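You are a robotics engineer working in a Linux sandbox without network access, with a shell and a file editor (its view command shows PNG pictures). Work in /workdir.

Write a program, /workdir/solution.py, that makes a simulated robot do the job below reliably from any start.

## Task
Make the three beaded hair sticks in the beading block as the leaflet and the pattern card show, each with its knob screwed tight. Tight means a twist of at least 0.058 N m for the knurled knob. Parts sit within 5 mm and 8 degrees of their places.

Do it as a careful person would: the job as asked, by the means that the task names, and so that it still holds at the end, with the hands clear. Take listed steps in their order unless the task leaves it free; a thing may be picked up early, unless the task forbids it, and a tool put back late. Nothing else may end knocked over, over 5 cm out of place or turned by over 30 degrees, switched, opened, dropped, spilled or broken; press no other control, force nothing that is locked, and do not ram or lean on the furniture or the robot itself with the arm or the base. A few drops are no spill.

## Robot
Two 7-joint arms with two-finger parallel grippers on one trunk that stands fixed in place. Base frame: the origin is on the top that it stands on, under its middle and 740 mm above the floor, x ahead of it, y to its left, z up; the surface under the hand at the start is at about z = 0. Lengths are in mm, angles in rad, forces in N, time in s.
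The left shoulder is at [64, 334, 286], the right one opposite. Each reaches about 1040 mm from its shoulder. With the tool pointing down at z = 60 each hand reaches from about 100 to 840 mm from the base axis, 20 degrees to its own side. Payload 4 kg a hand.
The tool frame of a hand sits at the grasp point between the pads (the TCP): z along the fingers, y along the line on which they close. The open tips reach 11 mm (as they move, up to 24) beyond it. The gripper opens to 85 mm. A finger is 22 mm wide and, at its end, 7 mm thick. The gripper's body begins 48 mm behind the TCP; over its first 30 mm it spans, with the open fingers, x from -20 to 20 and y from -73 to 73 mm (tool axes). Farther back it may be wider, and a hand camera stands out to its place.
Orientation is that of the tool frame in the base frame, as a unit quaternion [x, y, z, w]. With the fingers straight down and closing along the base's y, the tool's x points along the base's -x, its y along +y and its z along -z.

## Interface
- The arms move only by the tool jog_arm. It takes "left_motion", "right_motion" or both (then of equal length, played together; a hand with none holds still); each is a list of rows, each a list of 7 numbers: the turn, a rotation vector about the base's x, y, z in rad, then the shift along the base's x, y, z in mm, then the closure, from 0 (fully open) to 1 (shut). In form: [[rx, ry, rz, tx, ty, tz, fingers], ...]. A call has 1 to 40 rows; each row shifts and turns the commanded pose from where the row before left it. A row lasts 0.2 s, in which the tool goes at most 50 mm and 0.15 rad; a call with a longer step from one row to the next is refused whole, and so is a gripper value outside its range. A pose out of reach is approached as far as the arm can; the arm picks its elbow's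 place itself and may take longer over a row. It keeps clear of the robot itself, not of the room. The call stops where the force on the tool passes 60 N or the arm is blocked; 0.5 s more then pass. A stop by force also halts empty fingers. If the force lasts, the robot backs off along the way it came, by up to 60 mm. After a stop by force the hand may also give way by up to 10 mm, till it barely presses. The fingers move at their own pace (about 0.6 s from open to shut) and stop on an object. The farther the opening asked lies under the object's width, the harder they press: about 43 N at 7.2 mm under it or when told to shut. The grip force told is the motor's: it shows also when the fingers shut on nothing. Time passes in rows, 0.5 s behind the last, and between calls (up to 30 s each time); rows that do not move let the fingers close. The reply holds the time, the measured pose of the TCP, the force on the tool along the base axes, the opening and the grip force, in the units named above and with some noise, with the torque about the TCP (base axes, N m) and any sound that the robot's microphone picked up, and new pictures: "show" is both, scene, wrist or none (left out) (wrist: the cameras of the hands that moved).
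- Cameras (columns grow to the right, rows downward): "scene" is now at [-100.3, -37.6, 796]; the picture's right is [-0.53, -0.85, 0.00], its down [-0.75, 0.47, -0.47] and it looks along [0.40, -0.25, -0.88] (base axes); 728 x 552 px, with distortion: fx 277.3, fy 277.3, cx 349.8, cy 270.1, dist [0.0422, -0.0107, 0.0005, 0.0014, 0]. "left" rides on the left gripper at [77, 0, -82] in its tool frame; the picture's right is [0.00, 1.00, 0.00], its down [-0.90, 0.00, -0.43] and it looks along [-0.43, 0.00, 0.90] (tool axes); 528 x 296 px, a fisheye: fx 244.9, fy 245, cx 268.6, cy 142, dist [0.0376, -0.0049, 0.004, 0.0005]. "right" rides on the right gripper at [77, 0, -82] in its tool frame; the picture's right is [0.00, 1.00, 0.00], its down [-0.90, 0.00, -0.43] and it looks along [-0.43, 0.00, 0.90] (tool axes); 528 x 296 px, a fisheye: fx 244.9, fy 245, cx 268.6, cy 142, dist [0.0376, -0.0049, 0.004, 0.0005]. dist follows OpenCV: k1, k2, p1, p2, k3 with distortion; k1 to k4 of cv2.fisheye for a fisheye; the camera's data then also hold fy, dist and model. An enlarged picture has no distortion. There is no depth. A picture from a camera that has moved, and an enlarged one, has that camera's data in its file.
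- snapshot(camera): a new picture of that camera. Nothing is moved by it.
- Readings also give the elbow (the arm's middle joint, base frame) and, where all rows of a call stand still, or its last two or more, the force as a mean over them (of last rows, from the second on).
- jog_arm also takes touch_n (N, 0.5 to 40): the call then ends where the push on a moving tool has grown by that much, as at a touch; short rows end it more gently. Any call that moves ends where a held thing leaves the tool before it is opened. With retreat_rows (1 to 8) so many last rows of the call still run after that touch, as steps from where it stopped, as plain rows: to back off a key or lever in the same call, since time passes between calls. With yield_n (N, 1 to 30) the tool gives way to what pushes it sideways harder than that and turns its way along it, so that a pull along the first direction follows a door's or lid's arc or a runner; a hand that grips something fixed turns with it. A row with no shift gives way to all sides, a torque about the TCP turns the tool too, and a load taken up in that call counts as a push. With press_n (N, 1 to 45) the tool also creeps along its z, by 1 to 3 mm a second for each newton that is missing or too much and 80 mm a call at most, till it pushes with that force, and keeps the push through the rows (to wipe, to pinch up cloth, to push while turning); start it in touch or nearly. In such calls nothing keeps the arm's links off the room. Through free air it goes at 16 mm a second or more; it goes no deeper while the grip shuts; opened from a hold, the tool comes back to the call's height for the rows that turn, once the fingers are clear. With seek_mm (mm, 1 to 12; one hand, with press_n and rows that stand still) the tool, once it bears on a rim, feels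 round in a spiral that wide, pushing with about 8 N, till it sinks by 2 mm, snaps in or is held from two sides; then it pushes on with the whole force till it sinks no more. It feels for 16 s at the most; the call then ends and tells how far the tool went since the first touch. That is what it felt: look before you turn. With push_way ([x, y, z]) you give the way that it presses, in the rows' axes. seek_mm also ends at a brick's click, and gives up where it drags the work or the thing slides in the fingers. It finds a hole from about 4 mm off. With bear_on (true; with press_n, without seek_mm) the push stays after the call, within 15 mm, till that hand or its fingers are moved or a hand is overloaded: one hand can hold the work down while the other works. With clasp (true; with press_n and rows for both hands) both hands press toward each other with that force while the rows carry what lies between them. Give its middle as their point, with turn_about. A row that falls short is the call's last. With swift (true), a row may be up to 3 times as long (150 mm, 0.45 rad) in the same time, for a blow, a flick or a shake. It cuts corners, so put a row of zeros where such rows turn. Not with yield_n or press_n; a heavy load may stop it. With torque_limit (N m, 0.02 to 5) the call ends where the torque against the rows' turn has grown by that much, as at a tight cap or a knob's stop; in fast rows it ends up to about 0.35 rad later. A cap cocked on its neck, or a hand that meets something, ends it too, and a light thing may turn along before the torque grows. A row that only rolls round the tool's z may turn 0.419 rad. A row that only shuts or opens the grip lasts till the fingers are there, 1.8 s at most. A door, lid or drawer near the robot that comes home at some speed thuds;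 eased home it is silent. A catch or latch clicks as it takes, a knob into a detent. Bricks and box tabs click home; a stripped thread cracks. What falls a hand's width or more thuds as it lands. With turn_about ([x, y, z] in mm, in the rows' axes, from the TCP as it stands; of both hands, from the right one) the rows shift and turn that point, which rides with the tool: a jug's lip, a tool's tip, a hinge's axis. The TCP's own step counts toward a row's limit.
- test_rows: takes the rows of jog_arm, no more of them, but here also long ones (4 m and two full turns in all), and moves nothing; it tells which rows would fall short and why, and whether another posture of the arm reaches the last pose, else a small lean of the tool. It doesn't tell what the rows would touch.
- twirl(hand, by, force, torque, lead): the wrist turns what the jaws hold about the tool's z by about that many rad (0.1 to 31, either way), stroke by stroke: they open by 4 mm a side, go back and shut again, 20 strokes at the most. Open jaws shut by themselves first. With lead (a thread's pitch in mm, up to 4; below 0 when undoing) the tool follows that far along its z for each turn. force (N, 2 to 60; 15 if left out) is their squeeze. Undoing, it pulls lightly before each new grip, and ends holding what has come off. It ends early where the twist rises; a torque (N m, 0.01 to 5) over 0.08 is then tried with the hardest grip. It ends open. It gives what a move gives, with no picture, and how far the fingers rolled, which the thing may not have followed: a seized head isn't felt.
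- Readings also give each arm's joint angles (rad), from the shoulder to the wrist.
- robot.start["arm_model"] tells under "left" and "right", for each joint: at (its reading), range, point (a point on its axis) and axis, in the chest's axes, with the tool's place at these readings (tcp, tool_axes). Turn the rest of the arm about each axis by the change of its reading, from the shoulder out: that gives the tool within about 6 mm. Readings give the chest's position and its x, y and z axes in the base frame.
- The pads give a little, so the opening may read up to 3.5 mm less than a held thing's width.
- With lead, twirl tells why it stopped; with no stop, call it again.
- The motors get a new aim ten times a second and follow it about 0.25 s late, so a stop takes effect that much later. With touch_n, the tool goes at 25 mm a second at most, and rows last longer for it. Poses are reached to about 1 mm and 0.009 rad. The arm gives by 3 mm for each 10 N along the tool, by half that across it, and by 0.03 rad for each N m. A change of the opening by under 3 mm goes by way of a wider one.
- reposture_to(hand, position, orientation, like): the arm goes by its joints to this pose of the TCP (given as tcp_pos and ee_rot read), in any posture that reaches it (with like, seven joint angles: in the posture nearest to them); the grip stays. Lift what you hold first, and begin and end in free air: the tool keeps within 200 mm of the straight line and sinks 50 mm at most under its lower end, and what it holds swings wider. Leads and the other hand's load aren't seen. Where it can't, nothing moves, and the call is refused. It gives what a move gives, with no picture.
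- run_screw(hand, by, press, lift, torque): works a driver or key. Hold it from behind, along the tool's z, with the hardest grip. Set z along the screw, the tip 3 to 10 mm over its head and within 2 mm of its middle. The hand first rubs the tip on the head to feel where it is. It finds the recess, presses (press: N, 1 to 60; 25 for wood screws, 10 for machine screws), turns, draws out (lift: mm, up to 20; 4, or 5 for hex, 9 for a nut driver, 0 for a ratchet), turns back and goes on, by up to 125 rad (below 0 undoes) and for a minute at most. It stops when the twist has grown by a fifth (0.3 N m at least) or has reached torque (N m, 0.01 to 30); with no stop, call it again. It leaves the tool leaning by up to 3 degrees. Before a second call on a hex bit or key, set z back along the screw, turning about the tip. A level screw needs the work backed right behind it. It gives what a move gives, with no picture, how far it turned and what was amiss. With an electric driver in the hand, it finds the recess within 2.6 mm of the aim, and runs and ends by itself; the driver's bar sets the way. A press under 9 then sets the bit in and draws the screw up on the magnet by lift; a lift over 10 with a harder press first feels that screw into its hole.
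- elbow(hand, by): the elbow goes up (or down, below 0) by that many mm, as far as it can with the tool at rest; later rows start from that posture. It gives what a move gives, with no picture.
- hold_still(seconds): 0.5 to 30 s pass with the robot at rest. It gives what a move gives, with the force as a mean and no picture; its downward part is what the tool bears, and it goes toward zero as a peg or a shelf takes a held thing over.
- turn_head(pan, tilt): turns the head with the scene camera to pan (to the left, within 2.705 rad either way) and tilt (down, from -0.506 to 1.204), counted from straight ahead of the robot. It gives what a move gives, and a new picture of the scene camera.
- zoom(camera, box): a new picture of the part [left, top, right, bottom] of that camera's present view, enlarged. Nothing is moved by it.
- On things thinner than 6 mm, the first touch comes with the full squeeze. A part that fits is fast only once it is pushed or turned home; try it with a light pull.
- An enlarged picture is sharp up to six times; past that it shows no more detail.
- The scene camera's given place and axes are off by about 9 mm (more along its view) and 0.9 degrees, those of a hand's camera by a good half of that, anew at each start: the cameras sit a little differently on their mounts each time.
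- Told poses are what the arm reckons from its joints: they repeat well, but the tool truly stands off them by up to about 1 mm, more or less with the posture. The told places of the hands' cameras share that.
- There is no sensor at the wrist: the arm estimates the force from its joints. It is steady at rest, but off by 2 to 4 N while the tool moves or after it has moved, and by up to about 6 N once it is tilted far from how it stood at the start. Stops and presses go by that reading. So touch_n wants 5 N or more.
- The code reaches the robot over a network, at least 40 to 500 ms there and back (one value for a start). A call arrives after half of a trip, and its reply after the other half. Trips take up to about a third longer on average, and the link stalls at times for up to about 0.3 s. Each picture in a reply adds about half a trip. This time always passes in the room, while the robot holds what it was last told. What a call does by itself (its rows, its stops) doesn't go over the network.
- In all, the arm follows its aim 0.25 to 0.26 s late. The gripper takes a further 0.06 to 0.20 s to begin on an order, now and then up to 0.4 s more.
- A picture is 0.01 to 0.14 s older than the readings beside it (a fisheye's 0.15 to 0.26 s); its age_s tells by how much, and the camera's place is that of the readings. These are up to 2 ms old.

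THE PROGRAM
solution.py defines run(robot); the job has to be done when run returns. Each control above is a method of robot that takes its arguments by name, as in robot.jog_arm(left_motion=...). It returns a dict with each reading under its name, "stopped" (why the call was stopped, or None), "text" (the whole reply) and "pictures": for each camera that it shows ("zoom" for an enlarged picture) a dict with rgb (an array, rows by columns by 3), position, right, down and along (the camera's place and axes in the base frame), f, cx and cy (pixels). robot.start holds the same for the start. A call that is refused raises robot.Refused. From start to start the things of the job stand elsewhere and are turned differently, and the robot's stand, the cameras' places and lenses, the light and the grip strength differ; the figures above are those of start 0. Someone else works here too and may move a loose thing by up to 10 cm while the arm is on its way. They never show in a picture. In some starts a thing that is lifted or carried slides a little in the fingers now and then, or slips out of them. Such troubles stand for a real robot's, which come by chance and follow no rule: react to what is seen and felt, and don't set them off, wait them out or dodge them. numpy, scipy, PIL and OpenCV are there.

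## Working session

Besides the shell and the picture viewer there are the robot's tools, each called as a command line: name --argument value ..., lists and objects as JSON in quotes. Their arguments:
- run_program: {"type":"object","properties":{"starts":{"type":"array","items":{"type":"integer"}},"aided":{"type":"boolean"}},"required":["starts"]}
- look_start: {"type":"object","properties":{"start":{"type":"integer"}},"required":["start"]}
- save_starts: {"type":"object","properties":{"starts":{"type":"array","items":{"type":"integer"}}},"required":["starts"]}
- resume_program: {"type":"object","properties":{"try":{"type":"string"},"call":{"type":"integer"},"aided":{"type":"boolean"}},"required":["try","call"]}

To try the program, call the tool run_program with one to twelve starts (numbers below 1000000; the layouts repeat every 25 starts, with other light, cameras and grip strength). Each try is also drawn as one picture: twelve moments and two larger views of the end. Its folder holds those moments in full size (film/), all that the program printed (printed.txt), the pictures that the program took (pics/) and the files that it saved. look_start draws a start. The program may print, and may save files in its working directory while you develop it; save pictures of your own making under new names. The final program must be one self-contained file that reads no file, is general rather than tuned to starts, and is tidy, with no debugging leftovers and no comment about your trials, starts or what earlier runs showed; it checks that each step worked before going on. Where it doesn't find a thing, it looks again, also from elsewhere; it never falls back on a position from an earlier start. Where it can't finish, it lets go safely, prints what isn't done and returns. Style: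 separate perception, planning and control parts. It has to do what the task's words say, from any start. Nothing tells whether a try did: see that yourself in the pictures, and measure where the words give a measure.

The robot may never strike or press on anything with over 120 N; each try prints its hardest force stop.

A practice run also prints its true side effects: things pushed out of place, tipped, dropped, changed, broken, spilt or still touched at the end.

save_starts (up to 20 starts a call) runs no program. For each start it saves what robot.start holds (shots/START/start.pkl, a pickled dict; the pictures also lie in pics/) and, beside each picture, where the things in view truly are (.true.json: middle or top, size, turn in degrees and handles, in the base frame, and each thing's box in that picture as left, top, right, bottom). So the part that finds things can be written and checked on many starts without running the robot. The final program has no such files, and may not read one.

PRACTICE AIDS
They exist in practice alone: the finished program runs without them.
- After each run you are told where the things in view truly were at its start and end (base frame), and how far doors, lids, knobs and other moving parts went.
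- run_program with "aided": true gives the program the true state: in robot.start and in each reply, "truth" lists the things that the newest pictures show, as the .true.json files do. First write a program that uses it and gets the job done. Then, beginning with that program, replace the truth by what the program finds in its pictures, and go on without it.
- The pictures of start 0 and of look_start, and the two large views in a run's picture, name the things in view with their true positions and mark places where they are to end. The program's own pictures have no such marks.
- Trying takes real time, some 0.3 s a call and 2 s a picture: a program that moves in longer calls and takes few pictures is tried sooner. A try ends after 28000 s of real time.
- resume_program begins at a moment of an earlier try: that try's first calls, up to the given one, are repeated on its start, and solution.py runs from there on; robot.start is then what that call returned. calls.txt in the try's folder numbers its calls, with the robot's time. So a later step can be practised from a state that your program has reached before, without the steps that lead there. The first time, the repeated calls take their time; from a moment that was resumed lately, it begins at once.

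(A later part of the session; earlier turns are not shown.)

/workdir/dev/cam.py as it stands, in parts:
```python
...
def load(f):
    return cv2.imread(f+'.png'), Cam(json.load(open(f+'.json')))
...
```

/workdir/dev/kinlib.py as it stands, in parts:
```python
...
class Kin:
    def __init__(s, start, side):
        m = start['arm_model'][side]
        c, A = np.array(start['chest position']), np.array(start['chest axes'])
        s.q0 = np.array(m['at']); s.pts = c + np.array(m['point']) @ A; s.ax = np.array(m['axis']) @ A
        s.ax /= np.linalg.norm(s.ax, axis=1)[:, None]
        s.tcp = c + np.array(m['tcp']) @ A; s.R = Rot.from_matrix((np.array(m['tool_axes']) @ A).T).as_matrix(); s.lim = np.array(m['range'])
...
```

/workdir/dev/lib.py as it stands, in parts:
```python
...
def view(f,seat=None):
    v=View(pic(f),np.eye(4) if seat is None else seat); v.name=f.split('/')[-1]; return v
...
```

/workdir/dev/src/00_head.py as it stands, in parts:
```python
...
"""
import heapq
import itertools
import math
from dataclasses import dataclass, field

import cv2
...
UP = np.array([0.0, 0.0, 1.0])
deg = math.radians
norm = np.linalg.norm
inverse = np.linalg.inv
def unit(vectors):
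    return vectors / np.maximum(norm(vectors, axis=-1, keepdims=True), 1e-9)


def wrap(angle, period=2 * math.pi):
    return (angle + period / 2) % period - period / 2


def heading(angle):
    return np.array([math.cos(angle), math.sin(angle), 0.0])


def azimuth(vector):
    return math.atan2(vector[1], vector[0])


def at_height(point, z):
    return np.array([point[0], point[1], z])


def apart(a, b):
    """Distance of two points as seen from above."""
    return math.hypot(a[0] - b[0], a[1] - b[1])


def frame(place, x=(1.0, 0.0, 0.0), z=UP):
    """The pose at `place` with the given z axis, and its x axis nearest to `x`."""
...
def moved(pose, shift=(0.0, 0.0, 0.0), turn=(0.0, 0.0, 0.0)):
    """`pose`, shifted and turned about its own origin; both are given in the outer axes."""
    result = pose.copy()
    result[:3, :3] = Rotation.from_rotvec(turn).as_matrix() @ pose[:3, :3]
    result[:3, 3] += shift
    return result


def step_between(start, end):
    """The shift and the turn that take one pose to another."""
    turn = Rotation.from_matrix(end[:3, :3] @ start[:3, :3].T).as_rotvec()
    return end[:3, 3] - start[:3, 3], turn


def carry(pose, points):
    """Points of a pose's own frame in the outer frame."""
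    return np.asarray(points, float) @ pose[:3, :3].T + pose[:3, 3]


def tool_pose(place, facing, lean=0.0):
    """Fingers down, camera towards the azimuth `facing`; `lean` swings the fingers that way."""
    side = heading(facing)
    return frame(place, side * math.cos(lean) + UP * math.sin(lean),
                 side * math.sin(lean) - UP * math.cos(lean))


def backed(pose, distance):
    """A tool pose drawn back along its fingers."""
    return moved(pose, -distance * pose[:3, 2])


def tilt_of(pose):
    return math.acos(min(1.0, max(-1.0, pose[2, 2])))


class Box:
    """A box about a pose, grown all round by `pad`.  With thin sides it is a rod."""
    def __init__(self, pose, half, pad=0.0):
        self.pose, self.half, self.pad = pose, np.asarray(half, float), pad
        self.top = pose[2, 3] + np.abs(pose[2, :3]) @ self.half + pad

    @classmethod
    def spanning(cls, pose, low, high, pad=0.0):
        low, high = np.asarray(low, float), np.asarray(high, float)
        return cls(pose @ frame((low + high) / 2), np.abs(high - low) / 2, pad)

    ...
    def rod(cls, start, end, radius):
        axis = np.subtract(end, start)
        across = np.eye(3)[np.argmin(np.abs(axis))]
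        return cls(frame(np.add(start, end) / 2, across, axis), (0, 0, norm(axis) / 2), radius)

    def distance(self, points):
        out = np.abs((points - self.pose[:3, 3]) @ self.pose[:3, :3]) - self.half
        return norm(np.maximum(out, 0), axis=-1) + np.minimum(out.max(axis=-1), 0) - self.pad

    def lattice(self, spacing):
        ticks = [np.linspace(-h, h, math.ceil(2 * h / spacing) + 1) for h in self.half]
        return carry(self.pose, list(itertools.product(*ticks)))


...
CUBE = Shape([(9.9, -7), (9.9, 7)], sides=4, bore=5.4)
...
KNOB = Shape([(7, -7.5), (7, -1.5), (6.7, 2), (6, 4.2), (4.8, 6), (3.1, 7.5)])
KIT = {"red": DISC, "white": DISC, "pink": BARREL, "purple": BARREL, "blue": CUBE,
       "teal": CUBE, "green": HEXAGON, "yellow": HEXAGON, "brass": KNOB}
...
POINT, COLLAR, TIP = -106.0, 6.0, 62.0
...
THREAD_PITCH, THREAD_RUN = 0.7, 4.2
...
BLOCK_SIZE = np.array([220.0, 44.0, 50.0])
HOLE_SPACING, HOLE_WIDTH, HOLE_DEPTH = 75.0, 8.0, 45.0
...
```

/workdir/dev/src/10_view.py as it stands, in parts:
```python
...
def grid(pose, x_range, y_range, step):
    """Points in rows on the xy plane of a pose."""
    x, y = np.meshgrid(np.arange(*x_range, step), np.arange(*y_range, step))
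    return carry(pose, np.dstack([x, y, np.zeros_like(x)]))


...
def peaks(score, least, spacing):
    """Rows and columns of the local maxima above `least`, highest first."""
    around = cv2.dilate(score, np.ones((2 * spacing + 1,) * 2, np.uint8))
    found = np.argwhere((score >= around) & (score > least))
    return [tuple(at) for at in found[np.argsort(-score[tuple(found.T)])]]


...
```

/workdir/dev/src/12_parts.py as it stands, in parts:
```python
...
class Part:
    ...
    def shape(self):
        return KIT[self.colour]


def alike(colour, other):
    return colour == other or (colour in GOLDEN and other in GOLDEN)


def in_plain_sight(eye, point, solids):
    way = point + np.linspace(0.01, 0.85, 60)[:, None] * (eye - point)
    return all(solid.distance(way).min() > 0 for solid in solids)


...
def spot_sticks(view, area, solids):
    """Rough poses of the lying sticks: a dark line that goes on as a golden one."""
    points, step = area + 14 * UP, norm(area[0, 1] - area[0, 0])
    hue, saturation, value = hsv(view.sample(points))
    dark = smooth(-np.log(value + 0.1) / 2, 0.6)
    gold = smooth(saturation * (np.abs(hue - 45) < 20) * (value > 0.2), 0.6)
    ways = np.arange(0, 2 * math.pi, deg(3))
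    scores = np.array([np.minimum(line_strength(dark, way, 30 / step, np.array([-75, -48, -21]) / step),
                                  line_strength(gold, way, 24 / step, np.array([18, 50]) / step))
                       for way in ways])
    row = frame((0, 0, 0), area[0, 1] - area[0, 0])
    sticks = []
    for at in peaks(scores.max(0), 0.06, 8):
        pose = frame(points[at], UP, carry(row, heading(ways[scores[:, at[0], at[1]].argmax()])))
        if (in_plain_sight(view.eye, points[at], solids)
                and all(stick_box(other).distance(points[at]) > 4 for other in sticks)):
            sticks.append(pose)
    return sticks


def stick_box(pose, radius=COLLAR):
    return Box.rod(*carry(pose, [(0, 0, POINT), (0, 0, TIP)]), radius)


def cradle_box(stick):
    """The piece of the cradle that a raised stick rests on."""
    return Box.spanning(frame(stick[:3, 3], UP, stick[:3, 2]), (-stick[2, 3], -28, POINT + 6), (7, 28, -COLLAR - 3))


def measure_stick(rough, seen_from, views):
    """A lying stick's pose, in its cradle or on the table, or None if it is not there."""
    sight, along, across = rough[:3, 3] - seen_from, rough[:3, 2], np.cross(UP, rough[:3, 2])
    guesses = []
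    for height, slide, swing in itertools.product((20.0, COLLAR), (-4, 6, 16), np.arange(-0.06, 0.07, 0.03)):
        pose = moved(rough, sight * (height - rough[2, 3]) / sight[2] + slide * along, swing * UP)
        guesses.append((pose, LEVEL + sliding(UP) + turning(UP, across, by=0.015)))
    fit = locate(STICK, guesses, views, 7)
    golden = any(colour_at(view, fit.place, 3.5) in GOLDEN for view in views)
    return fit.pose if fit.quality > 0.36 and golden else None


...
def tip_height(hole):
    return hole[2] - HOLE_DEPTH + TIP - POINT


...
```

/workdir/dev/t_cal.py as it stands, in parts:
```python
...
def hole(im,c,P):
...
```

```bash
cd /workdir; python - <<'E'
p='dev/src/12_parts.py'; s=open(p).read()
old=s[s.index('    sticks = []\n    for at in peaks(scores.max(0)'):s.index('def stick_box(')]
new='''    sticks = []
    for at in peaks(scores.max(0), 0.06, 4)[:12]:
        rough = frame(points[at], UP, carry(row, heading(ways[scores[:, at[0], at[1]].argmax()])))
        if in_plain_sight(view.eye, points[at], solids) and not any(same_stick(rough, other) for other in sticks):
            stick = measure_stick(rough, view.eye, [view])
            if stick is not None:
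                sticks.append(stick)
    return sticks


def same_stick(pose, other):
    return abs(pose[:3, 2] @ other[:3, 2]) > 0.9 and stick_box(other).distance(pose[:3, 3]) < 18


'''
s=s.replace(old,new)
old=s[s.index('def cradle_box('):s.index('def measure_stick(')]
new='''def cradle_box(stick):
    """The piece of the cradle under a stick's shaft."""
    return Box.spanning(frame(at_height(stick[:3, 3], 0), UP, at_height(stick[:3, 2], 0)),
                        (0, -28, POINT), (24, 28, 0), pad=4)


'''
s=s.replace(old,new)
s=s.replace('"""Rough poses of the lying sticks: a dark line that goes on as a golden one."""','"""The poses of the lying sticks, each a dark line that goes on as a golden one."""')
open(p,'w').write(s)

p='dev/src/00_head.py'; s=open(p).read()
s=s.replace('''        self.top = pose[2, 3] + np.abs(pose[2, :3]) @ self.half + pad
''','''        extent = np.abs(pose[:3, :3]) @ self.half + pad
        self.low, self.high = pose[:3, 3] - extent, pose[:3, 3] + extent
''')
s=s.replace('''    def lattice(self, spacing):
        ticks = [np.linspace(-h, h, math.ceil(2 * h / spacing) + 1) for h in self.half]
        return carry(self.pose, list(itertools.product(*ticks)))
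''','''    def balls(self, spacing):
        """Rows of x, y, z and radius that fill the box."""
        ticks = [np.linspace(-h, h, math.ceil(2 * h / spacing) + 1) for h in self.half]
        centres = carry(self.pose, list(itertools.product(*ticks)))
        return np.column_stack([centres, np.full(len(centres), self.pad)])
''')
s=s.replace('''def backed(pose, distance):''','''def between(start, end, shift_step, turn_step):
    """Even steps on the straight way from one pose to another, without the first."""
    shift, turn = step_between(start, end)
    count = max(1, math.ceil(norm(shift) / shift_step), math.ceil(norm(turn) / turn_step))
    return [moved(start, shift * k / count, turn * k / count) for k in range(1, count + 1)]


def backed(pose, distance):''')
s=s.replace("import heapq\n","import functools\nimport heapq\n").replace("import math\n","import math\nimport time\n")
open(p,'w').write(s)
E
cat > dev/src/13_model.py <<'E'


# ---- What is known of the bench ------------------------------------------------------

@dataclass(eq=False)
class Stack:
    """A hole of the block, and what has been built in it."""
    hole: np.ndarray
    wanted: tuple = ()
    standing: bool = False
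    beads: int = 0
    tight: bool = False

    @property
    def tip(self):
        return at_height(self.hole, tip_height(self.hole))

    @property
    def bare(self):
        """The length of pin above the beads."""
        return TIP - COLLAR - sum(KIT[colour].height for colour in self.wanted[:self.beads])

    def solids(self):
        """The stick is loose in its hole, so these leave room for its lean."""
        collar = self.tip - (TIP - COLLAR) * UP
        return [Box.rod(self.hole, collar, 8), Box.rod(collar, self.tip - 6 * UP, 15)] if self.standing else []


@dataclass
class Bench:
    block: np.ndarray
    stacks: list = field(default_factory=list)
    boards: list = field(default_factory=list)
    mat: Mat = None
    parts: list = field(default_factory=list)
    sticks: list = field(default_factory=list)
    cradle: list = field(default_factory=list)

    SPAN = (-450, 680), (-320, 300)

    def area(self, step):
        return grid(self.block, *self.SPAN, step)

    def pose(self, x, y, z, facing, lean=0):
        """A tool pose in the block's frame, with its angles in degrees."""
        return self.block @ tool_pose((x, y, z), deg(facing), deg(lean))

    def table(self):
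        return Box.spanning(self.block, (-1500, -1500, -100), (1500, 1500, 0))

    def tall_things(self, but=None):
        """What can hide a part.  Until both boards are found, all behind the block may be one."""
        half = BLOCK_SIZE * (0.5, 0.5, 0)
        solids = [Box.spanning(self.block, -half, half + BLOCK_SIZE[2] * UP, pad=0.5),
                  Box.spanning(self.block, (-half[0] - 22, -11, 0), (half[0] + 22, 11, 5), pad=2)]
        solids += [board.box() for board in self.boards]
        if len(self.boards) < 2:
            solids.append(Box.spanning(self.block, (-450, 130, 0), (700, 450, 280)))
        solids += [solid for stack in self.stacks if stack is not but for solid in stack.solids()]
        solids += [stick_box(stick, 8) for stick in self.sticks if stick is not but]
        in_cradle = any(stick is but and stick[2, 3] > 12 for stick in self.sticks)
        return solids + ([] if in_cradle else self.cradle)

    def obstacles(self, but=None):
        """All that a hand keeps clear of, other than the table and the mat."""
        pegs = [Box.rod(peg - 2 * UP, peg + 2 * UP, 2.5) for peg in (self.mat.pegs if self.mat else ())]
        parts = [part.box() for part in self.parts if part is not but and part.is_sure]
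        return self.tall_things(but) + pegs + parts

    def note(self, parts):
        """Add the parts that are not known yet."""
        self.parts += [part for part in parts if all(apart(part.place, known.place) > 14 for known in self.parts)]
E
python - <<'E'
p='/workdir/dev/src/12_parts.py'; s=open(p).read()
s=s.replace('''        return KIT[self.colour]

''','''        return KIT[self.colour]

    @property
    def is_sure(self):
        """Marks on the pale table can pass for a white bead in a view or two."""
        return self.colour != "white" or self.votes > 2 or self.fit is not None

    def box(self):
        return Box.rod(self.place - UP, self.place + UP, self.shape.radius + (1 if self.fit else 2.5))

''',1)
open(p,'w').write(s)
E
cat > dev/src/20_planning.py <<'E'


# ======================================================================================
# Planning
# ======================================================================================

class Arm:
    """The kinematics of an arm whose joints roll and bend in turn."""
    SWIVELS = np.arange(-1.2, 1.21, 0.2)[:, None]

    def __init__(self, start, side):
        model = start["arm_model"][side]
        points = start["chest position"] + np.array([*model["point"], model["tcp"]]) @ start["chest axes"]
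        self.shoulder = at_height(points[0], points[1, 2])
        self.lengths = norm(np.diff(points[1::2], axis=0), axis=1)
        roll = np.sign(model["axis"][0][2])
        self.signs = np.array([roll, 1, -roll, 1, -roll, 1, -roll])
        self.range = np.array(model["range"])

    def place(self, joints):
        """The elbows, wrists and tool poses for rows of joint angles."""
        angles = np.atleast_2d(joints) * self.signs
        upper = Rotation.from_euler("ZY", angles[:, :2])
        fore = upper * Rotation.from_euler("ZY", angles[:, 2:4])
        tool = fore * Rotation.from_euler("ZYZ", angles[:, 4:] + (0, 0, math.pi))
        elbows = self.shoulder + upper.apply(self.lengths[0] * UP)
        wrists = elbows + fore.apply(self.lengths[1] * UP)
        poses = np.tile(np.eye(4), (len(angles), 1, 1))
        poses[:, :3, :3], poses[:, :3, 3] = tool.as_matrix(), wrists + tool.apply(self.lengths[2] * UP)
        return elbows, wrists, poses

    def postures(self, poses):
        """Joint angles along a row of poses, for each swivel of the elbow and both ways of the wrist."""
        upper, fore, hand = self.lengths
        poses = np.repeat(poses, len(self.SWIVELS), axis=0)
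        swivels = np.resize(self.SWIVELS, (len(poses), 1))
        reach = poses[:, :3, 3] - hand * poses[:, :3, 2] - self.shoulder
        span, ahead = norm(reach, axis=1, keepdims=True), unit(reach)
        side = unit(np.cross(UP, ahead))
        along = np.minimum((upper ** 2 + span ** 2 - fore ** 2) / (2 * span), upper)
        out = np.cos(swivels) * np.cross(ahead, side) + np.sin(swivels) * side
        elbows = along * ahead + np.sqrt(upper ** 2 - along ** 2) * out
        way = np.where(np.sum(elbows[:, :2] * ahead[:, :2], axis=1) < 0, -1, 1)
        first = np.column_stack([np.arctan2(way * elbows[:, 1], way * elbows[:, 0]),
                                 way * np.arccos(unit(elbows)[:, 2])])
        turned = Rotation.from_euler("ZY", first)
        x, y, z = turned.inv().apply(reach - elbows).T
        second = np.column_stack([np.arctan2(y, x), np.arctan2(np.hypot(x, y), z)])
        rest = (turned * Rotation.from_euler("ZY", second)).inv().as_matrix() @ poses[:, :3, :3]
        third = np.column_stack([np.arctan2(rest[:, 1, 2], rest[:, 0, 2]), np.arccos(np.clip(rest[:, 2, 2], -1, 1)),
                                 np.arctan2(-rest[:, 2, 1], rest[:, 2, 0])])
        both = [np.hstack([first, second, wrist]) for wrist in (third, third * (1, -1, 1) + (math.pi, 0, math.pi))]
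        rows = wrap(np.stack(both, 1) * self.signs).reshape(-1, len(self.SWIVELS), 2, 7)
        for before, row in zip(rows, rows[1:]):
            swapped = np.abs(wrap(row[:, 0, 4] - before[:, 0, 4])) > math.pi / 2
            row[swapped] = row[swapped, ::-1]
        return rows.reshape(len(rows), -1, 7).swapaxes(0, 1)

    def slack(self, joints):
        """How far each joint is from the nearer end of its range."""
        return np.minimum(joints - self.range[:, 0], self.range[:, 1] - joints)

    def column(self):
        return Box.rod(at_height(self.shoulder, 0), self.shoulder, 52)

    def links(self, joints):
        elbows, wrists, _ = self.place(joints)
        return [Box.rod(self.shoulder, elbows[0], 58), Box.rod(elbows[0], wrists[0], 50)]


HEAD_STAND = [Box.rod((0, 0, 0), (0, 0, 30), 52), Box.rod((0, 0, 0), (0, 0, 800), 28),
              Box.spanning(np.eye(4), (-110, -35, 55), (85, 35, 135), pad=6),
              Box.rod((-90, -35, 800), (20, 0, 800), 85)]


def finger_reach(opening):
    """How far the fingertips stand beyond the TCP."""
    link = 57.15
    return 24.3 - link + math.sqrt(link ** 2 - (opening / 2 - 5.5) ** 2)


def hand_boxes(tool, opening):
    """The pads, then the fingers' links, the cameras and the body up to the wrist."""
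    inner, tip, wide = opening / 2, finger_reach(opening), 59 + opening / 7
    pads = [Box.spanning(tool, (-11, side * inner, low), (11, side * (inner + thick), high))
            for side in (-1, 1) for thick, low, high in ((8, tip - 14, tip), (14, tip - 38, tip - 14))]
    spans = [((-12, -inner - 31, tip - 60), (12, inner + 31, tip - 40)), ((-18, -wide, -93), (18, wide, -40)),
             ((40, -18, -103), (95, 18, -64)), ((30, -44, -168), (76, 44, -122))]
    return (pads + [Box.spanning(tool, low, high, pad=3) for low, high in spans]
            + [Box.rod(*carry(tool, [(0, 0, -112), (0, 0, -310)]), 44)])


@functools.lru_cache(maxsize=None)
def hand_balls(opening):
    return np.vstack([box.balls(15 if box.pad else 7) for box in hand_boxes(np.eye(4), opening)])


AMPLE = 40.0


def least_gap(centres, radii, solids):
    """The least gap between balls and solids, counted up to AMPLE."""
    centres, radii = centres.reshape(-1, 3), np.broadcast_to(radii, centres.shape[:-1]).ravel()
    reach = radii[:, None] + AMPLE
    low, high = (centres - reach).min(0), (centres + reach).max(0)
    return min([AMPLE] + [np.min(solid.distance(centres) - radii) for solid in solids
                          if (solid.high > low).all() and (solid.low < high).all()])


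def cheapest_first(options, work_out):
    """The plans for the options, by their whole cost.  Each option comes with a cost of its own."""
    queue = [(cost, k, option, None) for k, (cost, option) in enumerate(options)]
    heapq.heapify(queue)
    while queue:
        cost, k, option, plan = heapq.heappop(queue)
        if plan is not None:
            yield plan
        elif (plan := work_out(*option)) is not None:
            heapq.heappush(queue, (cost + plan.cost, k, option, plan))


def seconds(start, end):
    """About how long the joints take from one posture to another."""
    change = np.abs(end - start)
    return 3 * change.max(-1) + 0.3 * change.sum(-1)


@dataclass
class Plan:
    """Tool poses to pass on straight lines, and the arm's posture at each of them."""
    way: list
    joints: np.ndarray
    opening: float
    cost: float
    held: np.ndarray = None


class Planner:
    """Finds postures and routes for one arm.  The fingers may come nearer to `floors` than to `solids`."""
    LEAST_GAP, FAIR_GAP, TRAVEL_GAP = 1.5, 8.0, 15.0

    def __init__(self, arm, joints, solids, floors):
        self.arm, self.joints, self.solids, self.floors = arm, joints, solids, floors

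    def hand_gap(self, poses, opening, load=None, floors_only=False):
        poses, balls = np.reshape(poses, (-1, 4, 4)), hand_balls(round(opening))
        if load is not None:
            balls = np.vstack([balls, load.balls(10)])
        centres = balls[:, :3] @ poses[:, :3, :3].swapaxes(1, 2) + poses[:, None, :3, 3]
        gap = least_gap(centres, balls[:, 3], self.floors) + self.FAIR_GAP - self.LEAST_GAP
        return gap if floors_only else min(gap, least_gap(centres, balls[:, 3], self.solids))

    def arm_gap(self, joints):
        """The gap of the links to the solids, and of the hand to its own upper arm."""
        elbows, wrists, poses = self.arm.place(joints)
        shoulder, parts = self.arm.shoulder, np.linspace(0, 1, 9)[:, None, None]
        links = np.concatenate([shoulder + (0.4 + 0.6 * parts) * (elbows - shoulder),
                                elbows + parts * (wrists - elbows)])
        radii = np.repeat([52, 44], 9)[:, None]
        balls = hand_balls(40)[::5]
        hand = balls[:, :3] @ poses[:, :3, :3].swapaxes(1, 2) + poses[:, None, :3, 3] - shoulder
        upper = unit(elbows - shoulder)[:, None]
        nearest = np.clip(np.sum(hand * upper, axis=2, keepdims=True), 0, self.arm.lengths[0]) * upper
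        folded = np.min(norm(hand - nearest, axis=2) - balls[:, 3]) - 56
        return min(folded, least_gap(links, radii, self.solids + self.floors))

    def tightness(self, gap):
        return 0.15 * max(self.FAIR_GAP - gap, 0) ** 2 + 0.01 * (AMPLE - gap)

    def plan(self, way, opening, held=None):
        """The best postures for a way, or None if the hand or the arm cannot go it."""
        poses, marks = [way[0]], [0]
        for start, end in zip(way, way[1:]):
            poses += between(start, end, 25, 0.2)
            marks.append(len(poses) - 1)
        rows = self.arm.postures(np.array(poses))
        slack = self.arm.slack(rows).min(1)
        jumps = np.abs(np.diff(rows[:, :, 4:], axis=1)).max((1, 2), initial=0)
        usable = np.nonzero((slack.min(1) > 0.025) & (slack[:, 3] > 0.2 * (rows[:, :, 3].min(1) < 1))
                            & (jumps < 0.6))[0]
        if not len(usable) or (gap := self.hand_gap(poses, opening)) < self.LEAST_GAP:
            return None
        costs = (0.25 * seconds(self.joints, rows[:, 0]) + 2.5 * np.repeat(self.arm.SWIVELS ** 2, 2)
                 + 10 * np.maximum(0.15 - slack, 0).sum(1) + 3 * jumps
                 + 5 * np.maximum(0.3 - np.abs(rows[:, :, 5]).min(1), 0)
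                 + 2 * np.maximum(np.abs(rows[:, :, 6]).max(1) - 2, 0))

        def with_arm(k):
            arm_gap = self.arm_gap(rows[k])
            cost = costs[k] + self.tightness(gap) + self.tightness(arm_gap / 3)
            return Plan(way, rows[k, marks], opening, cost - costs[k], held) if arm_gap > 6 else None

        order = [(costs[k], (k,)) for k in usable]
        plan = next(cheapest_first(order, with_arm), None)
        if plan:
            plan.cost += next(costs[k] for k in usable if np.array_equal(rows[k, marks], plan.joints))
        return plan

    def is_straight_on(self, start, end, joints, opening, load):
        """Whether a pose with these joint angles is near enough to go there on a straight line."""
        change = np.abs(joints - self.joints)
        if change[:6].max() > 0.5 or change[6] > 1.1:
            return False
        needed = min(self.FAIR_GAP, self.hand_gap([start, end], opening, load) - 1)
        return self.hand_gap(between(start, end, 15, 0.12), opening, load) >= needed

    def route(self, goal, opening, load):
        """Postures to pass, each reached from the last by turning all joints evenly."""
        def gap_at(joints):
            return min(self.hand_gap(self.arm.place(joints)[2], opening, load), self.arm_gap(joints))

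        def is_clear(start, end):
            joints = np.linspace(start, end, math.ceil(np.abs(end - start).max() / 0.04) + 2)
            places = self.arm.place(joints)[2][:, :3, 3]
            if (Box.rod(places[0], places[-1] + 1e-6, 160).distance(places).max() > 0
                    or places[:, 2].min() < places[[0, -1], 2].min() - 35):
                return False
            ends = [gap_at(joints[k]) - 3 for k in (0, -1)]
            if min(ends) >= self.TRAVEL_GAP:
                return gap_at(joints) >= self.TRAVEL_GAP
            first, middle, last = np.array_split(joints, 3)
            return all(gap_at(part) >= min(self.TRAVEL_GAP, needed)
                       for part, needed in ((first, ends[0]), (middle, np.mean(ends) + 3), (last, ends[1]))
                       if len(part))

        if is_clear(self.joints, goal):
            return [goal]
        nodes = [self.joints, goal, *(joints for joints in self.waypoints(goal) if gap_at(joints) > 25)]
        queue, done = [(0.0, 0.0, [0])], set()
        while queue:
            _, spent, path = heapq.heappop(queue)
            if path[-1] in done or (len(path) > 1 and not is_clear(nodes[path[-2]], nodes[path[-1]])):
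                continue
            if path[-1] == 1:
                return [nodes[k] for k in path[1:]]
            done.add(path[-1])
            for k in set(range(len(nodes))) - done if len(path) < 5 else {1}:
                total = spent + 2 + seconds(nodes[path[-1]], nodes[k])
                heapq.heappush(queue, (total + (k != 1) * (2 + seconds(nodes[k], goal)), total, path + [k]))
        return None

    def waypoints(self, goal):
        """Postures above both ends of a route, and raised ones along it."""
        found = []
        for joints in (self.joints, goal):
            pose = self.arm.place(joints)[2][0]
            for higher in (*(moved(pose, rise * UP) for rise in (70, 150, 260)), backed(pose, 100)):
                postures = self.arm.postures(higher[None])[:, 0]
                found.append(postures[np.argmin(seconds(joints, postures))])
        chance = np.random.default_rng(0)
        for part in np.linspace(0, 1, 28):
            raised = chance.normal((0, -0.3, 0, -0.15, 0, 0, 0), (0.25, 0.2, 0.1, 0.25, 0.3, 0.3, 0.3))
            found.append(self.joints + part * (goal - self.joints) + raised)
        return [joints for joints in found if self.arm.slack(joints).min() > 0.1]
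E
cat > dev/src/21_moves.py <<'E'


# ---- The ways of the hands -----------------------------------------------------------

HOVER, NEAR = 170.0, 55.0
ALL_ROUND = np.radians(np.arange(0, 360, 15))


def approach(pose):
    return [backed(pose, HOVER), backed(pose, NEAR), pose]


def plans_to(planner, poses, opening):
    """Plans for any one of the poses."""
    return cheapest_first([(0.0, ([pose], opening)) for pose in poses], planner.plan)


def lean_cost(lean):
    return 0.0 if lean == 0 else 6 + 4 * abs(lean)


def look_plans(planner, place, opening):
    """Plans for a look down at a place, by choice from where the hand can go on to it."""
    def work_out(facing, lean):
        pose = tool_pose(place + 30 * UP, facing, lean)
        way = approach(pose)
        eye = carry(way[0], (77, 0, -82))
        if not in_plain_sight(eye, place, planner.solids):
            return None
        plan = planner.plan(way, opening)
        if plan is None and (plan := planner.plan(way[:1], opening)):
            plan.cost += 12
        return plan

    return cheapest_first([(lean_cost(lean), (facing, lean)) for facing in ALL_ROUND[::2]
                           for lean in np.radians([0, 20, -20, 40, -35])], work_out)


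def is_upright(pose):
    return tilt_of(pose) < 0.12


def standing_lean(shape, held):
    """The tool's lean at which a held part stands upright, or None if no fit lean does that."""
    for x, y, z in [held[:3, 2]] + [-held[:3, 2]] * (not shape.has_top):
        lean = math.atan2(x, -z)
        if abs(y) < 0.2 and deg(-36) < lean < deg(72):
            return lean
    return None


def grasp_plans(planner, fit):
    """Plans to take a part.  The best hold it straight; the next best let it be stood up."""
    shape, pose = fit.shape, fit.pose
    grip_point = carry(pose, (0, 0, -3 * shape.has_top))
    if is_upright(pose):
        flats = azimuth(pose[:3, 0]) + math.pi / 2 + shape.pitch * np.arange(shape.sides)
        sides = [(facing, shape.width) for facing in (ALL_ROUND if shape.is_round else flats)]
    else:
        across = shape.width if shape is CUBE else 2 * shape.radius
        widths = [across, shape.height, across, shape.height]
        sides = [(azimuth(pose[:3, 2]) + k * math.pi / 2, width) for k, width in enumerate(widths)
                 if k % 2 == 0 or tilt_of(pose) > 1.4]

    def purpose_cost(facing, lean):
        final = standing_lean(shape, inverse(tool_pose(grip_point, facing, lean)) @ pose)
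        if final is None:
            return 25 + lean_cost(lean)
        return lean_cost(lean) if is_upright(pose) else 2 * abs(lean) + 8 * max(-final, 0.3 * final)

    def work_out(facing, lean, width):
        tool = tool_pose(grip_point, facing, lean)

        def gripping(offset, depth):
            return tool @ frame((-offset, 0, depth - finger_reach(width)))

        grips = []
        for offset in (0, 3.5, -3.5, 7, -7) if lean == 0 else -np.sign(lean) * np.array([3.5, 6, 8]):
            depths = itertools.dropwhile(
                lambda depth: planner.hand_gap(gripping(offset, depth), width, floors_only=True) < planner.FAIR_GAP,
                np.arange(5, -0.1, -0.5))
            grips += [(0.25 * abs(offset) + 0.4 * (5 - depth) + 0.25 * (12 - play), gripping(offset, depth), width + play)
                      for depth in list(depths)[:5:4] for play in (12, 7)]
        grips = [(cost + planner.tightness(gap), cost, grip, opening) for cost, grip, opening in grips
                 if (gap := planner.hand_gap(grip, opening)) >= planner.LEAST_GAP]
        for _, cost, grip, opening in sorted(grips, key=lambda entry: entry[0])[:2]:
            if plan := planner.plan(approach(grip), opening, inverse(grip) @ pose):
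                plan.cost += cost
                return plan
        return None

    leans = np.radians([0, 12, -12, 25, -25, 36, -35, 48, 58, 68])
    return cheapest_first([(purpose_cost(facing, lean), (facing, lean, width))
                           for facing, width in sides for lean in leans], work_out)


def free_spot(bench, planner, near):
    """A bare place on the table beside the block, where the right hand can work straight down."""
    spots = grid(bench.block, (0, 420), (-190, 110), 10).reshape(-1, 3) + 10 * UP
    gaps = np.min([solid.distance(spots) for solid in planner.solids + planner.floors[1:]], axis=0)
    reach = norm((spots - planner.arm.shoulder)[:, :2], axis=1)
    score = np.minimum(gaps, 75) - 0.5 * np.abs(np.clip(reach, 350, 580) - reach) - 0.02 * norm(spots - near, axis=1)
    return at_height(spots[np.argmax(score)], 0)


def laying_plans(planner, spot, shape, held, lean, opening):
    """Plans to put a held part down at a spot, with the tool at the given lean."""
    def work_out(facing):
        tool = tool_pose(spot, facing, lean)
        axis = abs((tool @ held)[2, 2])
        height = shape.height / 2 * axis + shape.width / 2 * math.sqrt(max(1 - axis ** 2, 0))
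        tool = moved(tool, spot + (height + 0.5) * UP - carry(tool, held[:3, 3]))
        for rise in np.arange(0, 12, 0.5):
            raised = moved(tool, rise * UP)
            if planner.hand_gap(raised, shape.width, floors_only=True) >= planner.FAIR_GAP - 0.5:
                return planner.plan([moved(raised, up * UP) for up in (110, 15, 0)], opening, held)
        return None

    return cheapest_first([(0.0, (facing,)) for facing in ALL_ROUND[::2]], work_out)


CLEARANCE = 27.0


def over_pin(shape, held, facing, tip, rise):
    """The tool pose that has a held part upright, with its underside `rise` above a pin's tip."""
    tool = tool_pose(tip, facing, standing_lean(shape, held))
    return moved(tool, tip + (rise + shape.height / 2) * UP - carry(tool, held[:3, 3]))


def threading_plans(planner, bench, stack, shape, held, opening):
    """Plans to bring a held part down a pin.  Faceted beads are turned as the leaflet shows them."""
    row = azimuth(bench.block[:3, 0])
    facings = ALL_ROUND if shape.is_round else row + (shape is CUBE) * math.pi / 4 + shape.pitch * np.arange(shape.sides)

    def work_out(facing, depth):
        plan = planner.plan([over_pin(shape, held, facing, stack.tip, rise)
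                             for rise in (CLEARANCE + 35, CLEARANCE, -depth)], opening, held)
        if plan and shape is KNOB:
            plan.cost += 2 * abs(plan.joints[-1, 6] - 1.0)
        return plan

    depths = [THREAD_RUN + 3] if shape is KNOB else np.arange(stack.bare + 4, 12, -8)
    return cheapest_first([(3.0 * k, (facing, depth)) for facing in facings for k, depth in enumerate(depths)], work_out)


def stick_grasp_plans(planner, stick, can_stand):
    """Plans to take a lying stick by its collar, in a grip that `can_stand` accepts."""
    opening, width = 28.0, 2 * COLLAR

    def work_out(roll, lean):
        tool = moved(tool_pose(stick[:3, 3], azimuth(stick[:3, 2]), lean), turn=roll * stick[:3, 2])
        for depth in np.arange(8, -0.1, -1):
            grip = tool @ frame((7, 0, depth - finger_reach(width)))
            if planner.hand_gap(grip, opening, floors_only=True) >= planner.FAIR_GAP + 0.5:
                plan = planner.plan(approach(grip), opening, inverse(grip) @ stick)
                return plan if plan and can_stand(plan.held) else None
        return None

    return cheapest_first([(3 * abs(roll) + 3 * abs(lean + 0.15), (roll, lean))
                           for roll in np.radians([0, 12, -12, 22, -22, 32, -32])
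                           for lean in np.radians([0, -10, -18, 12])], work_out)


def over_hole(held, facing, hole, rise):
    """The tool pose that has a held stick upright, with its point `rise` above a hole."""
    fingers = np.cross(held[:3, 2], np.cross(UP, held[:3, 2]))
    return frame(hole + (rise - POINT) * UP, heading(facing)) @ inverse(frame(held[:3, 3], fingers, held[:3, 2]))


def standing_plans(planner, hole, held):
    """Plans to put a held stick into a hole and to draw the open hand away."""
    def work_out(facing):
        way = [over_hole(held, facing, hole, rise) for rise in (60, 18, -HOLE_DEPTH - 2)]
        return planner.plan(way + [moved(backed(way[-1], 50), 10 * UP)], 28.0, held)

    return cheapest_first([(0.0, (facing,)) for facing in np.radians(np.arange(0, 360, 7.5))], work_out)


def turning_space(stack):
    """The boxes that the right hand sweeps as it turns a stick's knob."""
    return [box for facing in ALL_ROUND for box in hand_boxes(tool_pose(stack.tip + 20 * UP, facing), 20)[4:]]


def holding_plans(planner, stack):
    """Plans to hold a standing stick by its shaft, from the side and with the camera below."""
    def work_out(facing, lean):
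        grip = backed(tool_pose(stack.hole + 30 * UP, facing, lean), 8)
        return planner.plan([backed(grip, 70), grip], 22.0)

    return cheapest_first([(4 * abs(lean + deg(48)), (facing, lean)) for facing in np.radians(np.arange(0, 360, 7.5))
                           for lean in np.radians(np.arange(-60, -39, 3))], work_out)
E
sed -n 1,5p dev/lib.py >/dev/null; python - <<'E'
exec(open('/workdir/dev/lib.py').read())
st=pickle.load(open('/workdir/shots/0/start.pkl','rb'))
for side in('left','right'):
    A=Arm(st,side); q=np.array(st[side+'_joint angles']); e,w,P=A.place(q)
    print(A.lengths,P[0,:3,3],st[side+'_tcp_pos'],e,st[side+'_elbow'])
    R=A.postures(P); print(R.shape, np.abs(A.place(R[:,0])[2]-P).max()); print(R[12:14,0],q)
print(len(hand_balls(26)))
E
```

```text
[420.78 314.44 309.5 ] [461.02 -27.68 365.86] [459.3, -28.5, 365.8] [[228.82 183.53 642.41]] [232.0, 188.0, 642.0]
(26, 1, 7) 4.938272013532696e-13
[[ 0.73  0.56  0.    0.91  0.    1.67  2.41]
 [ 0.73  0.56  0.    0.91 -3.14 -1.67 -0.73]] [ 0.71  0.56 -0.03  0.91  0.02  1.67  2.4 ]
[420.76 314.44 309.5 ] [ 372.57 -569.4   353.12] [377.3, -570.1, 352.2] [[ 140.51 -360.26  697.77]] [141.0, -366.0, 697.0]
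(26, 1, 7) 3.410605131648481e-13
[[-0.65  0.19 -0.    1.49  0.    1.46 -2.49]
 [-0.65  0.19 -0.    1.49 -3.14 -1.46  0.65]] [-0.36  0.21  0.37  1.49 -0.07  1.46 -2.41]
773
```

```bash
cd /workdir; cut -c1-250 runs/014_start0/printed.txt | head -14; cat dev/e12.py | head -30; python - <<'E'
import pickle
st=pickle.load(open('/workdir/shots/0/start.pkl','rb'))
print({k:v for k,v in st.items() if k not in('pictures','arm_model','text','truth')})
print({k:v for k,v in st['pictures']['right'].items() if k!='rgb'})
E
grep -n "test_rows" -A3 dev/e2.py dev/e3.py | head -20; head -c 1500 runs/005_start0/printed.txt
```

```text
[20, 0, 20] [[0.7, 0.6, 0.6], [0.5, 0.3, 0.5], [0.5, 0.3, 0.5], [0.5, 0.3, 0.5]] [0.    0.    0.001]
[0, 3, 0] [[0.8, 0.4, 0.3], [0.8, 0.5, 0.2], [0.8, 0.5, 0.2], [0.8, 0.5, 0.2]] [0.    0.    0.001]
[1, 0, 0] [[0.6, -0.3, 0.2], [0.5, -0.3, 0.2], [0.5, -0.3, 0.2], [0.5, -0.3, 0.2]] [0. 0. 0.]
[0, 0.5, 0] [[1.1, 0.3, 0.1], [1.1, 0.2, 0.0], [1.1, 0.2, 0.0], [1.1, 0.2, 0.0]] [0. 0. 0.]
[0, 0, -1] [[1.0, 0.1, -0.1], [1.1, 0.0, 0.1], [1.1, 0.0, 0.0], [1.1, 0.0, 0.0]] [0. 0. 0.]
[-21, -3.5, -19] [[0.2, -0.3, 0.5], [0.4, 0.4, 0.2], [0.4, 0.4, 0.2], [0.5, 0.4, 0.2]] [0. 0. 0.]
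    [('hair', [329.0, -387.0, 89.0], 2, -15.0, [5.0, 173.0])]
[ 328.8 -385.   220.4]
[ 326.2 -389.2  202.9]
[ 327.4 -389.4  198.6] [0.7 0.5 2.9] stopped in row 9 (right hand): the force on the tool changed by as much as was asked; the commanded pose now lies on the row's line, as far along as the tool got
[ 326.4 -389.   198.7] [1.7 0.5 1.2]
    [('hair', [329.0, -387.0, 89.0], 2, -15.0, [5.0, 173.0])]
[ 325.6 -390.4  198.3] [-0.7 -1.4  6.4] None ['the right tool went since the first touch: [-1.7, -1.1, 0.0]']
    [('hair', [329.0, -388.0, 89.0], 2, -12.0, [5.0, 173.0])]
import time
def run(robot):
    R = Hand(robot, 'right'); R.closure = 1.0; L = Hand(robot, 'left'); L.closure = 1 - 25 / 85
    def show(r): print('   ', [(t['name'][:4], t['centre'], t['tilt'], t['yaw'], t['foot_top_z']) for t in r.get('truth', []) if t['centre'][2] > 50 and t['name'][:4] in ('hair', 'knur')])
    goal = R.p[:2] + DXY; print(R.p, goal)
    R.jog([[0, 0, 0, *DXY, -19, 1]]); still(R, 1); print(R.p)
    R.jog([[0, 0, 0, *(goal - R.p[:2]) * .7, 0, 1]]); still(R, 1); print(R.p)
    r = R.jog([[0, 0, 0, 0, 0, -1, 1]] * 12, touch_n=8); print(R.p, R.force, r['stopped'])
    r = still(R, 3); print(R.p, R.force); show(zoom_at(robot, R, R.p + [0, 0, -20]))
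    if R.p[2] > 197.5: return
    R.jog([[0, 0, 0, *(W(505, -40, 0) - R.p)[:2], 0, 1]])
    L.grip(0); print(L.force, R.take(L.last)['right_ft_force'], R.p)
    for k in range(6):
        r = R.take(robot.twirl(hand='right', by=8, force=25, torque=0.075, lead=0.7))
        print(extra(r), R.p, R.force, r['right_moment'], R.opening, R.q[6], r['t'], r['stopped'])
        R.closure = 1 - R.opening / 85
        show(robot.zoom(camera='right', box=[220, 110, 320, 210]))
{'stopped': None, 't': 0.0, 'left_tcp_pos': [459.3, -28.5, 365.8], 'left_ee_rot': [0.0, 1.0, -0.001, 0.002], 'left_ft_force': [0.0, 0.0, 0.0], 'left_moment': [0.0, 0.0, 0.0], 'left_opening': 85.1, 'left_grasp_force': 0.1, 'left_joint angles': [0.714, 0.56, -0.031, 0.906, 0.017, 1.672, 2.402], 'left_elbow': [232.0, 188.0, 642.0], 'right_tcp_pos': [377.3, -570.1, 352.2], 'right_ee_rot': [-0.001, 1.0, 0.0, 0.0], 'right_ft_force': [0.0, 0.0, 0.0], 'right_moment': [0.0, 0.0, 0.0], 'right_opening': 85.1, 'right_grasp_force': 0.0, 'right_joint angles': [-0.358, 0.206, 0.374, 1.491, -0.075, 1.459, -2.409], 'right_elbow': [141.0, -366.0, 697.0], 'chest position': [-0.1, -0.1, 285.9], 'chest axes': [[1.0, 0.0, 0.0], [0.0, 1.0, 0.0], [0.0, 0.0, 1.0]], 'head pan, tilt': [-0.56, 1.079]}
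{'position': array([ 300.8, -571.1,  434.3]), 'right': array([-3.0e-04,  1.0e+00, -1.4e-03]), 'down': array([9.027e-01, 8.000e-04, 4.301e-01]), 'along': array([ 0.4301, -0.0011, -0.9027]), 'f': 244.9, 'cx': 268.6, 'cy': 142.0, 'fy': 245.0, 'dist': array([ 0.0376, -0.0049,  0.004 ,  0.0005]), 'model': 'fisheye', 'age_s': 0.247}
dev/e3.py:16:        print(name, robot.test_rows(left_motion=[[float(x) for x in r] for r in L.rows(p, Rm, 1000, 3)])['text'])
dev/e3.py-17-    L.go(W(195, -31.8, 36), tool_frame(d(315)), step=15, touch_n=10)
dev/e3.py-18-    r = L.grip(0); print(r['left_opening'], r['left_grasp_force'], extra(r))
dev/e3.py-19-    L.go(W(195, -31.8, 150), tool_frame(d(315)), step=20)
--
dev/e3.py:24:        print(name, robot.test_rows(left_motion=[[float(x) for x in r] for r in L.rows(p, Rm, 1000, 3)])['text'][:200])
dev/e3.py-25-    L.go(W(505 - 16, -40, 175), tool_frame(d(315), d(90)))
dev/e3.py-26-    L.go(W(505 - 16, -40, 170), tool_frame(d(315), d(90)))
dev/e3.py-27-    r = still(L, show='both'); print(truth(r, 'stick'), L.p)
right go [ 381.8 -466.7  300. ] err [-0.4  0.6 -0.2] [-0.003  0.003  0.   ] q [-0.229  0.113  0.194  1.765 -0.019  1.267 -1.929] F [0.2 0.5 1.1] None t 2.0
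right go [ 279.3 -321.7  130. ] err [-0.7 -0.6 -0.9] [ 0.002  0.001 -0.004] q [ 3.000e-02  1.190e-01  2.000e-03  2.456e+00 -2.000e-03  5.690e-01
 -2.384e+00] F [-1.1  0.8  0.5] None t 4.0
  settle [ 0.4 -0.5  0.4] [ 0.0026 -0.0011 -0.    ]
right go [ 244.  -357.1  130. ] err [0.8 0.1 0.4] [-0.001  0.002  0.005] q [-0.405  0.058 -0.265  2.525  0.03   0.562 -2.236] F [-0.7  1.5 -0.2] None t 6.5
  settle [-0.2 -0.2  0. ] [-0.      0.     -0.0018]
right go [ 297.  -353.6  130. ] err [ 0.2  0.2 -0.2] [ 0.002 -0.001  0.004] q [-0.454  0.178 -0.393  2.391  0.117  0.588 -1.248] F [-0.8 -1.6 -0.2] None t 10.1
  settle [-0.4  0.1  0. ] [ 0.      0.     -0.0028]
right go [ 297.  -353.6  130. ] err [-0.2  0.7  0.1] [-0.002  0.    -0.002] q [-0.658  0.208 -0.637  2.386  0.22   0.6   -0.328] F [0.9 0.8 1.5] None t 13.5
  settle [ 0.   0.  -0.1] [ 0.002  -0.0002 -0.002 ]
right go [ 268.7 -353.6  140. ] err [-0.5 -0.4  0.2] [-0.001  0.008  0.002] q [-0.904  0.134 -0.85   2.431  0.175  0.635  0.616] F [ 0.   0.3 -1. ] None t 16.5
  settle [ 0.2  0.1 -0.2] [-0.     -0.     -0.0044]
right go [ 268.7 -353.6  140. ] err [ 0.6 -0.   0.2] [-0.098  0.119 -0.   ] q [-1.653  0.157 -1.368  2.529 -0.021  0.475  1.011] F [-0.8 -0.7 -1.8] None t 19.3
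  settle [0. 0. 0.] [0. 0. 0.]
right go [ 297.  -381.8  140. ] err [-25.   26.1   2. ] [0.015 0.255 1.4
```

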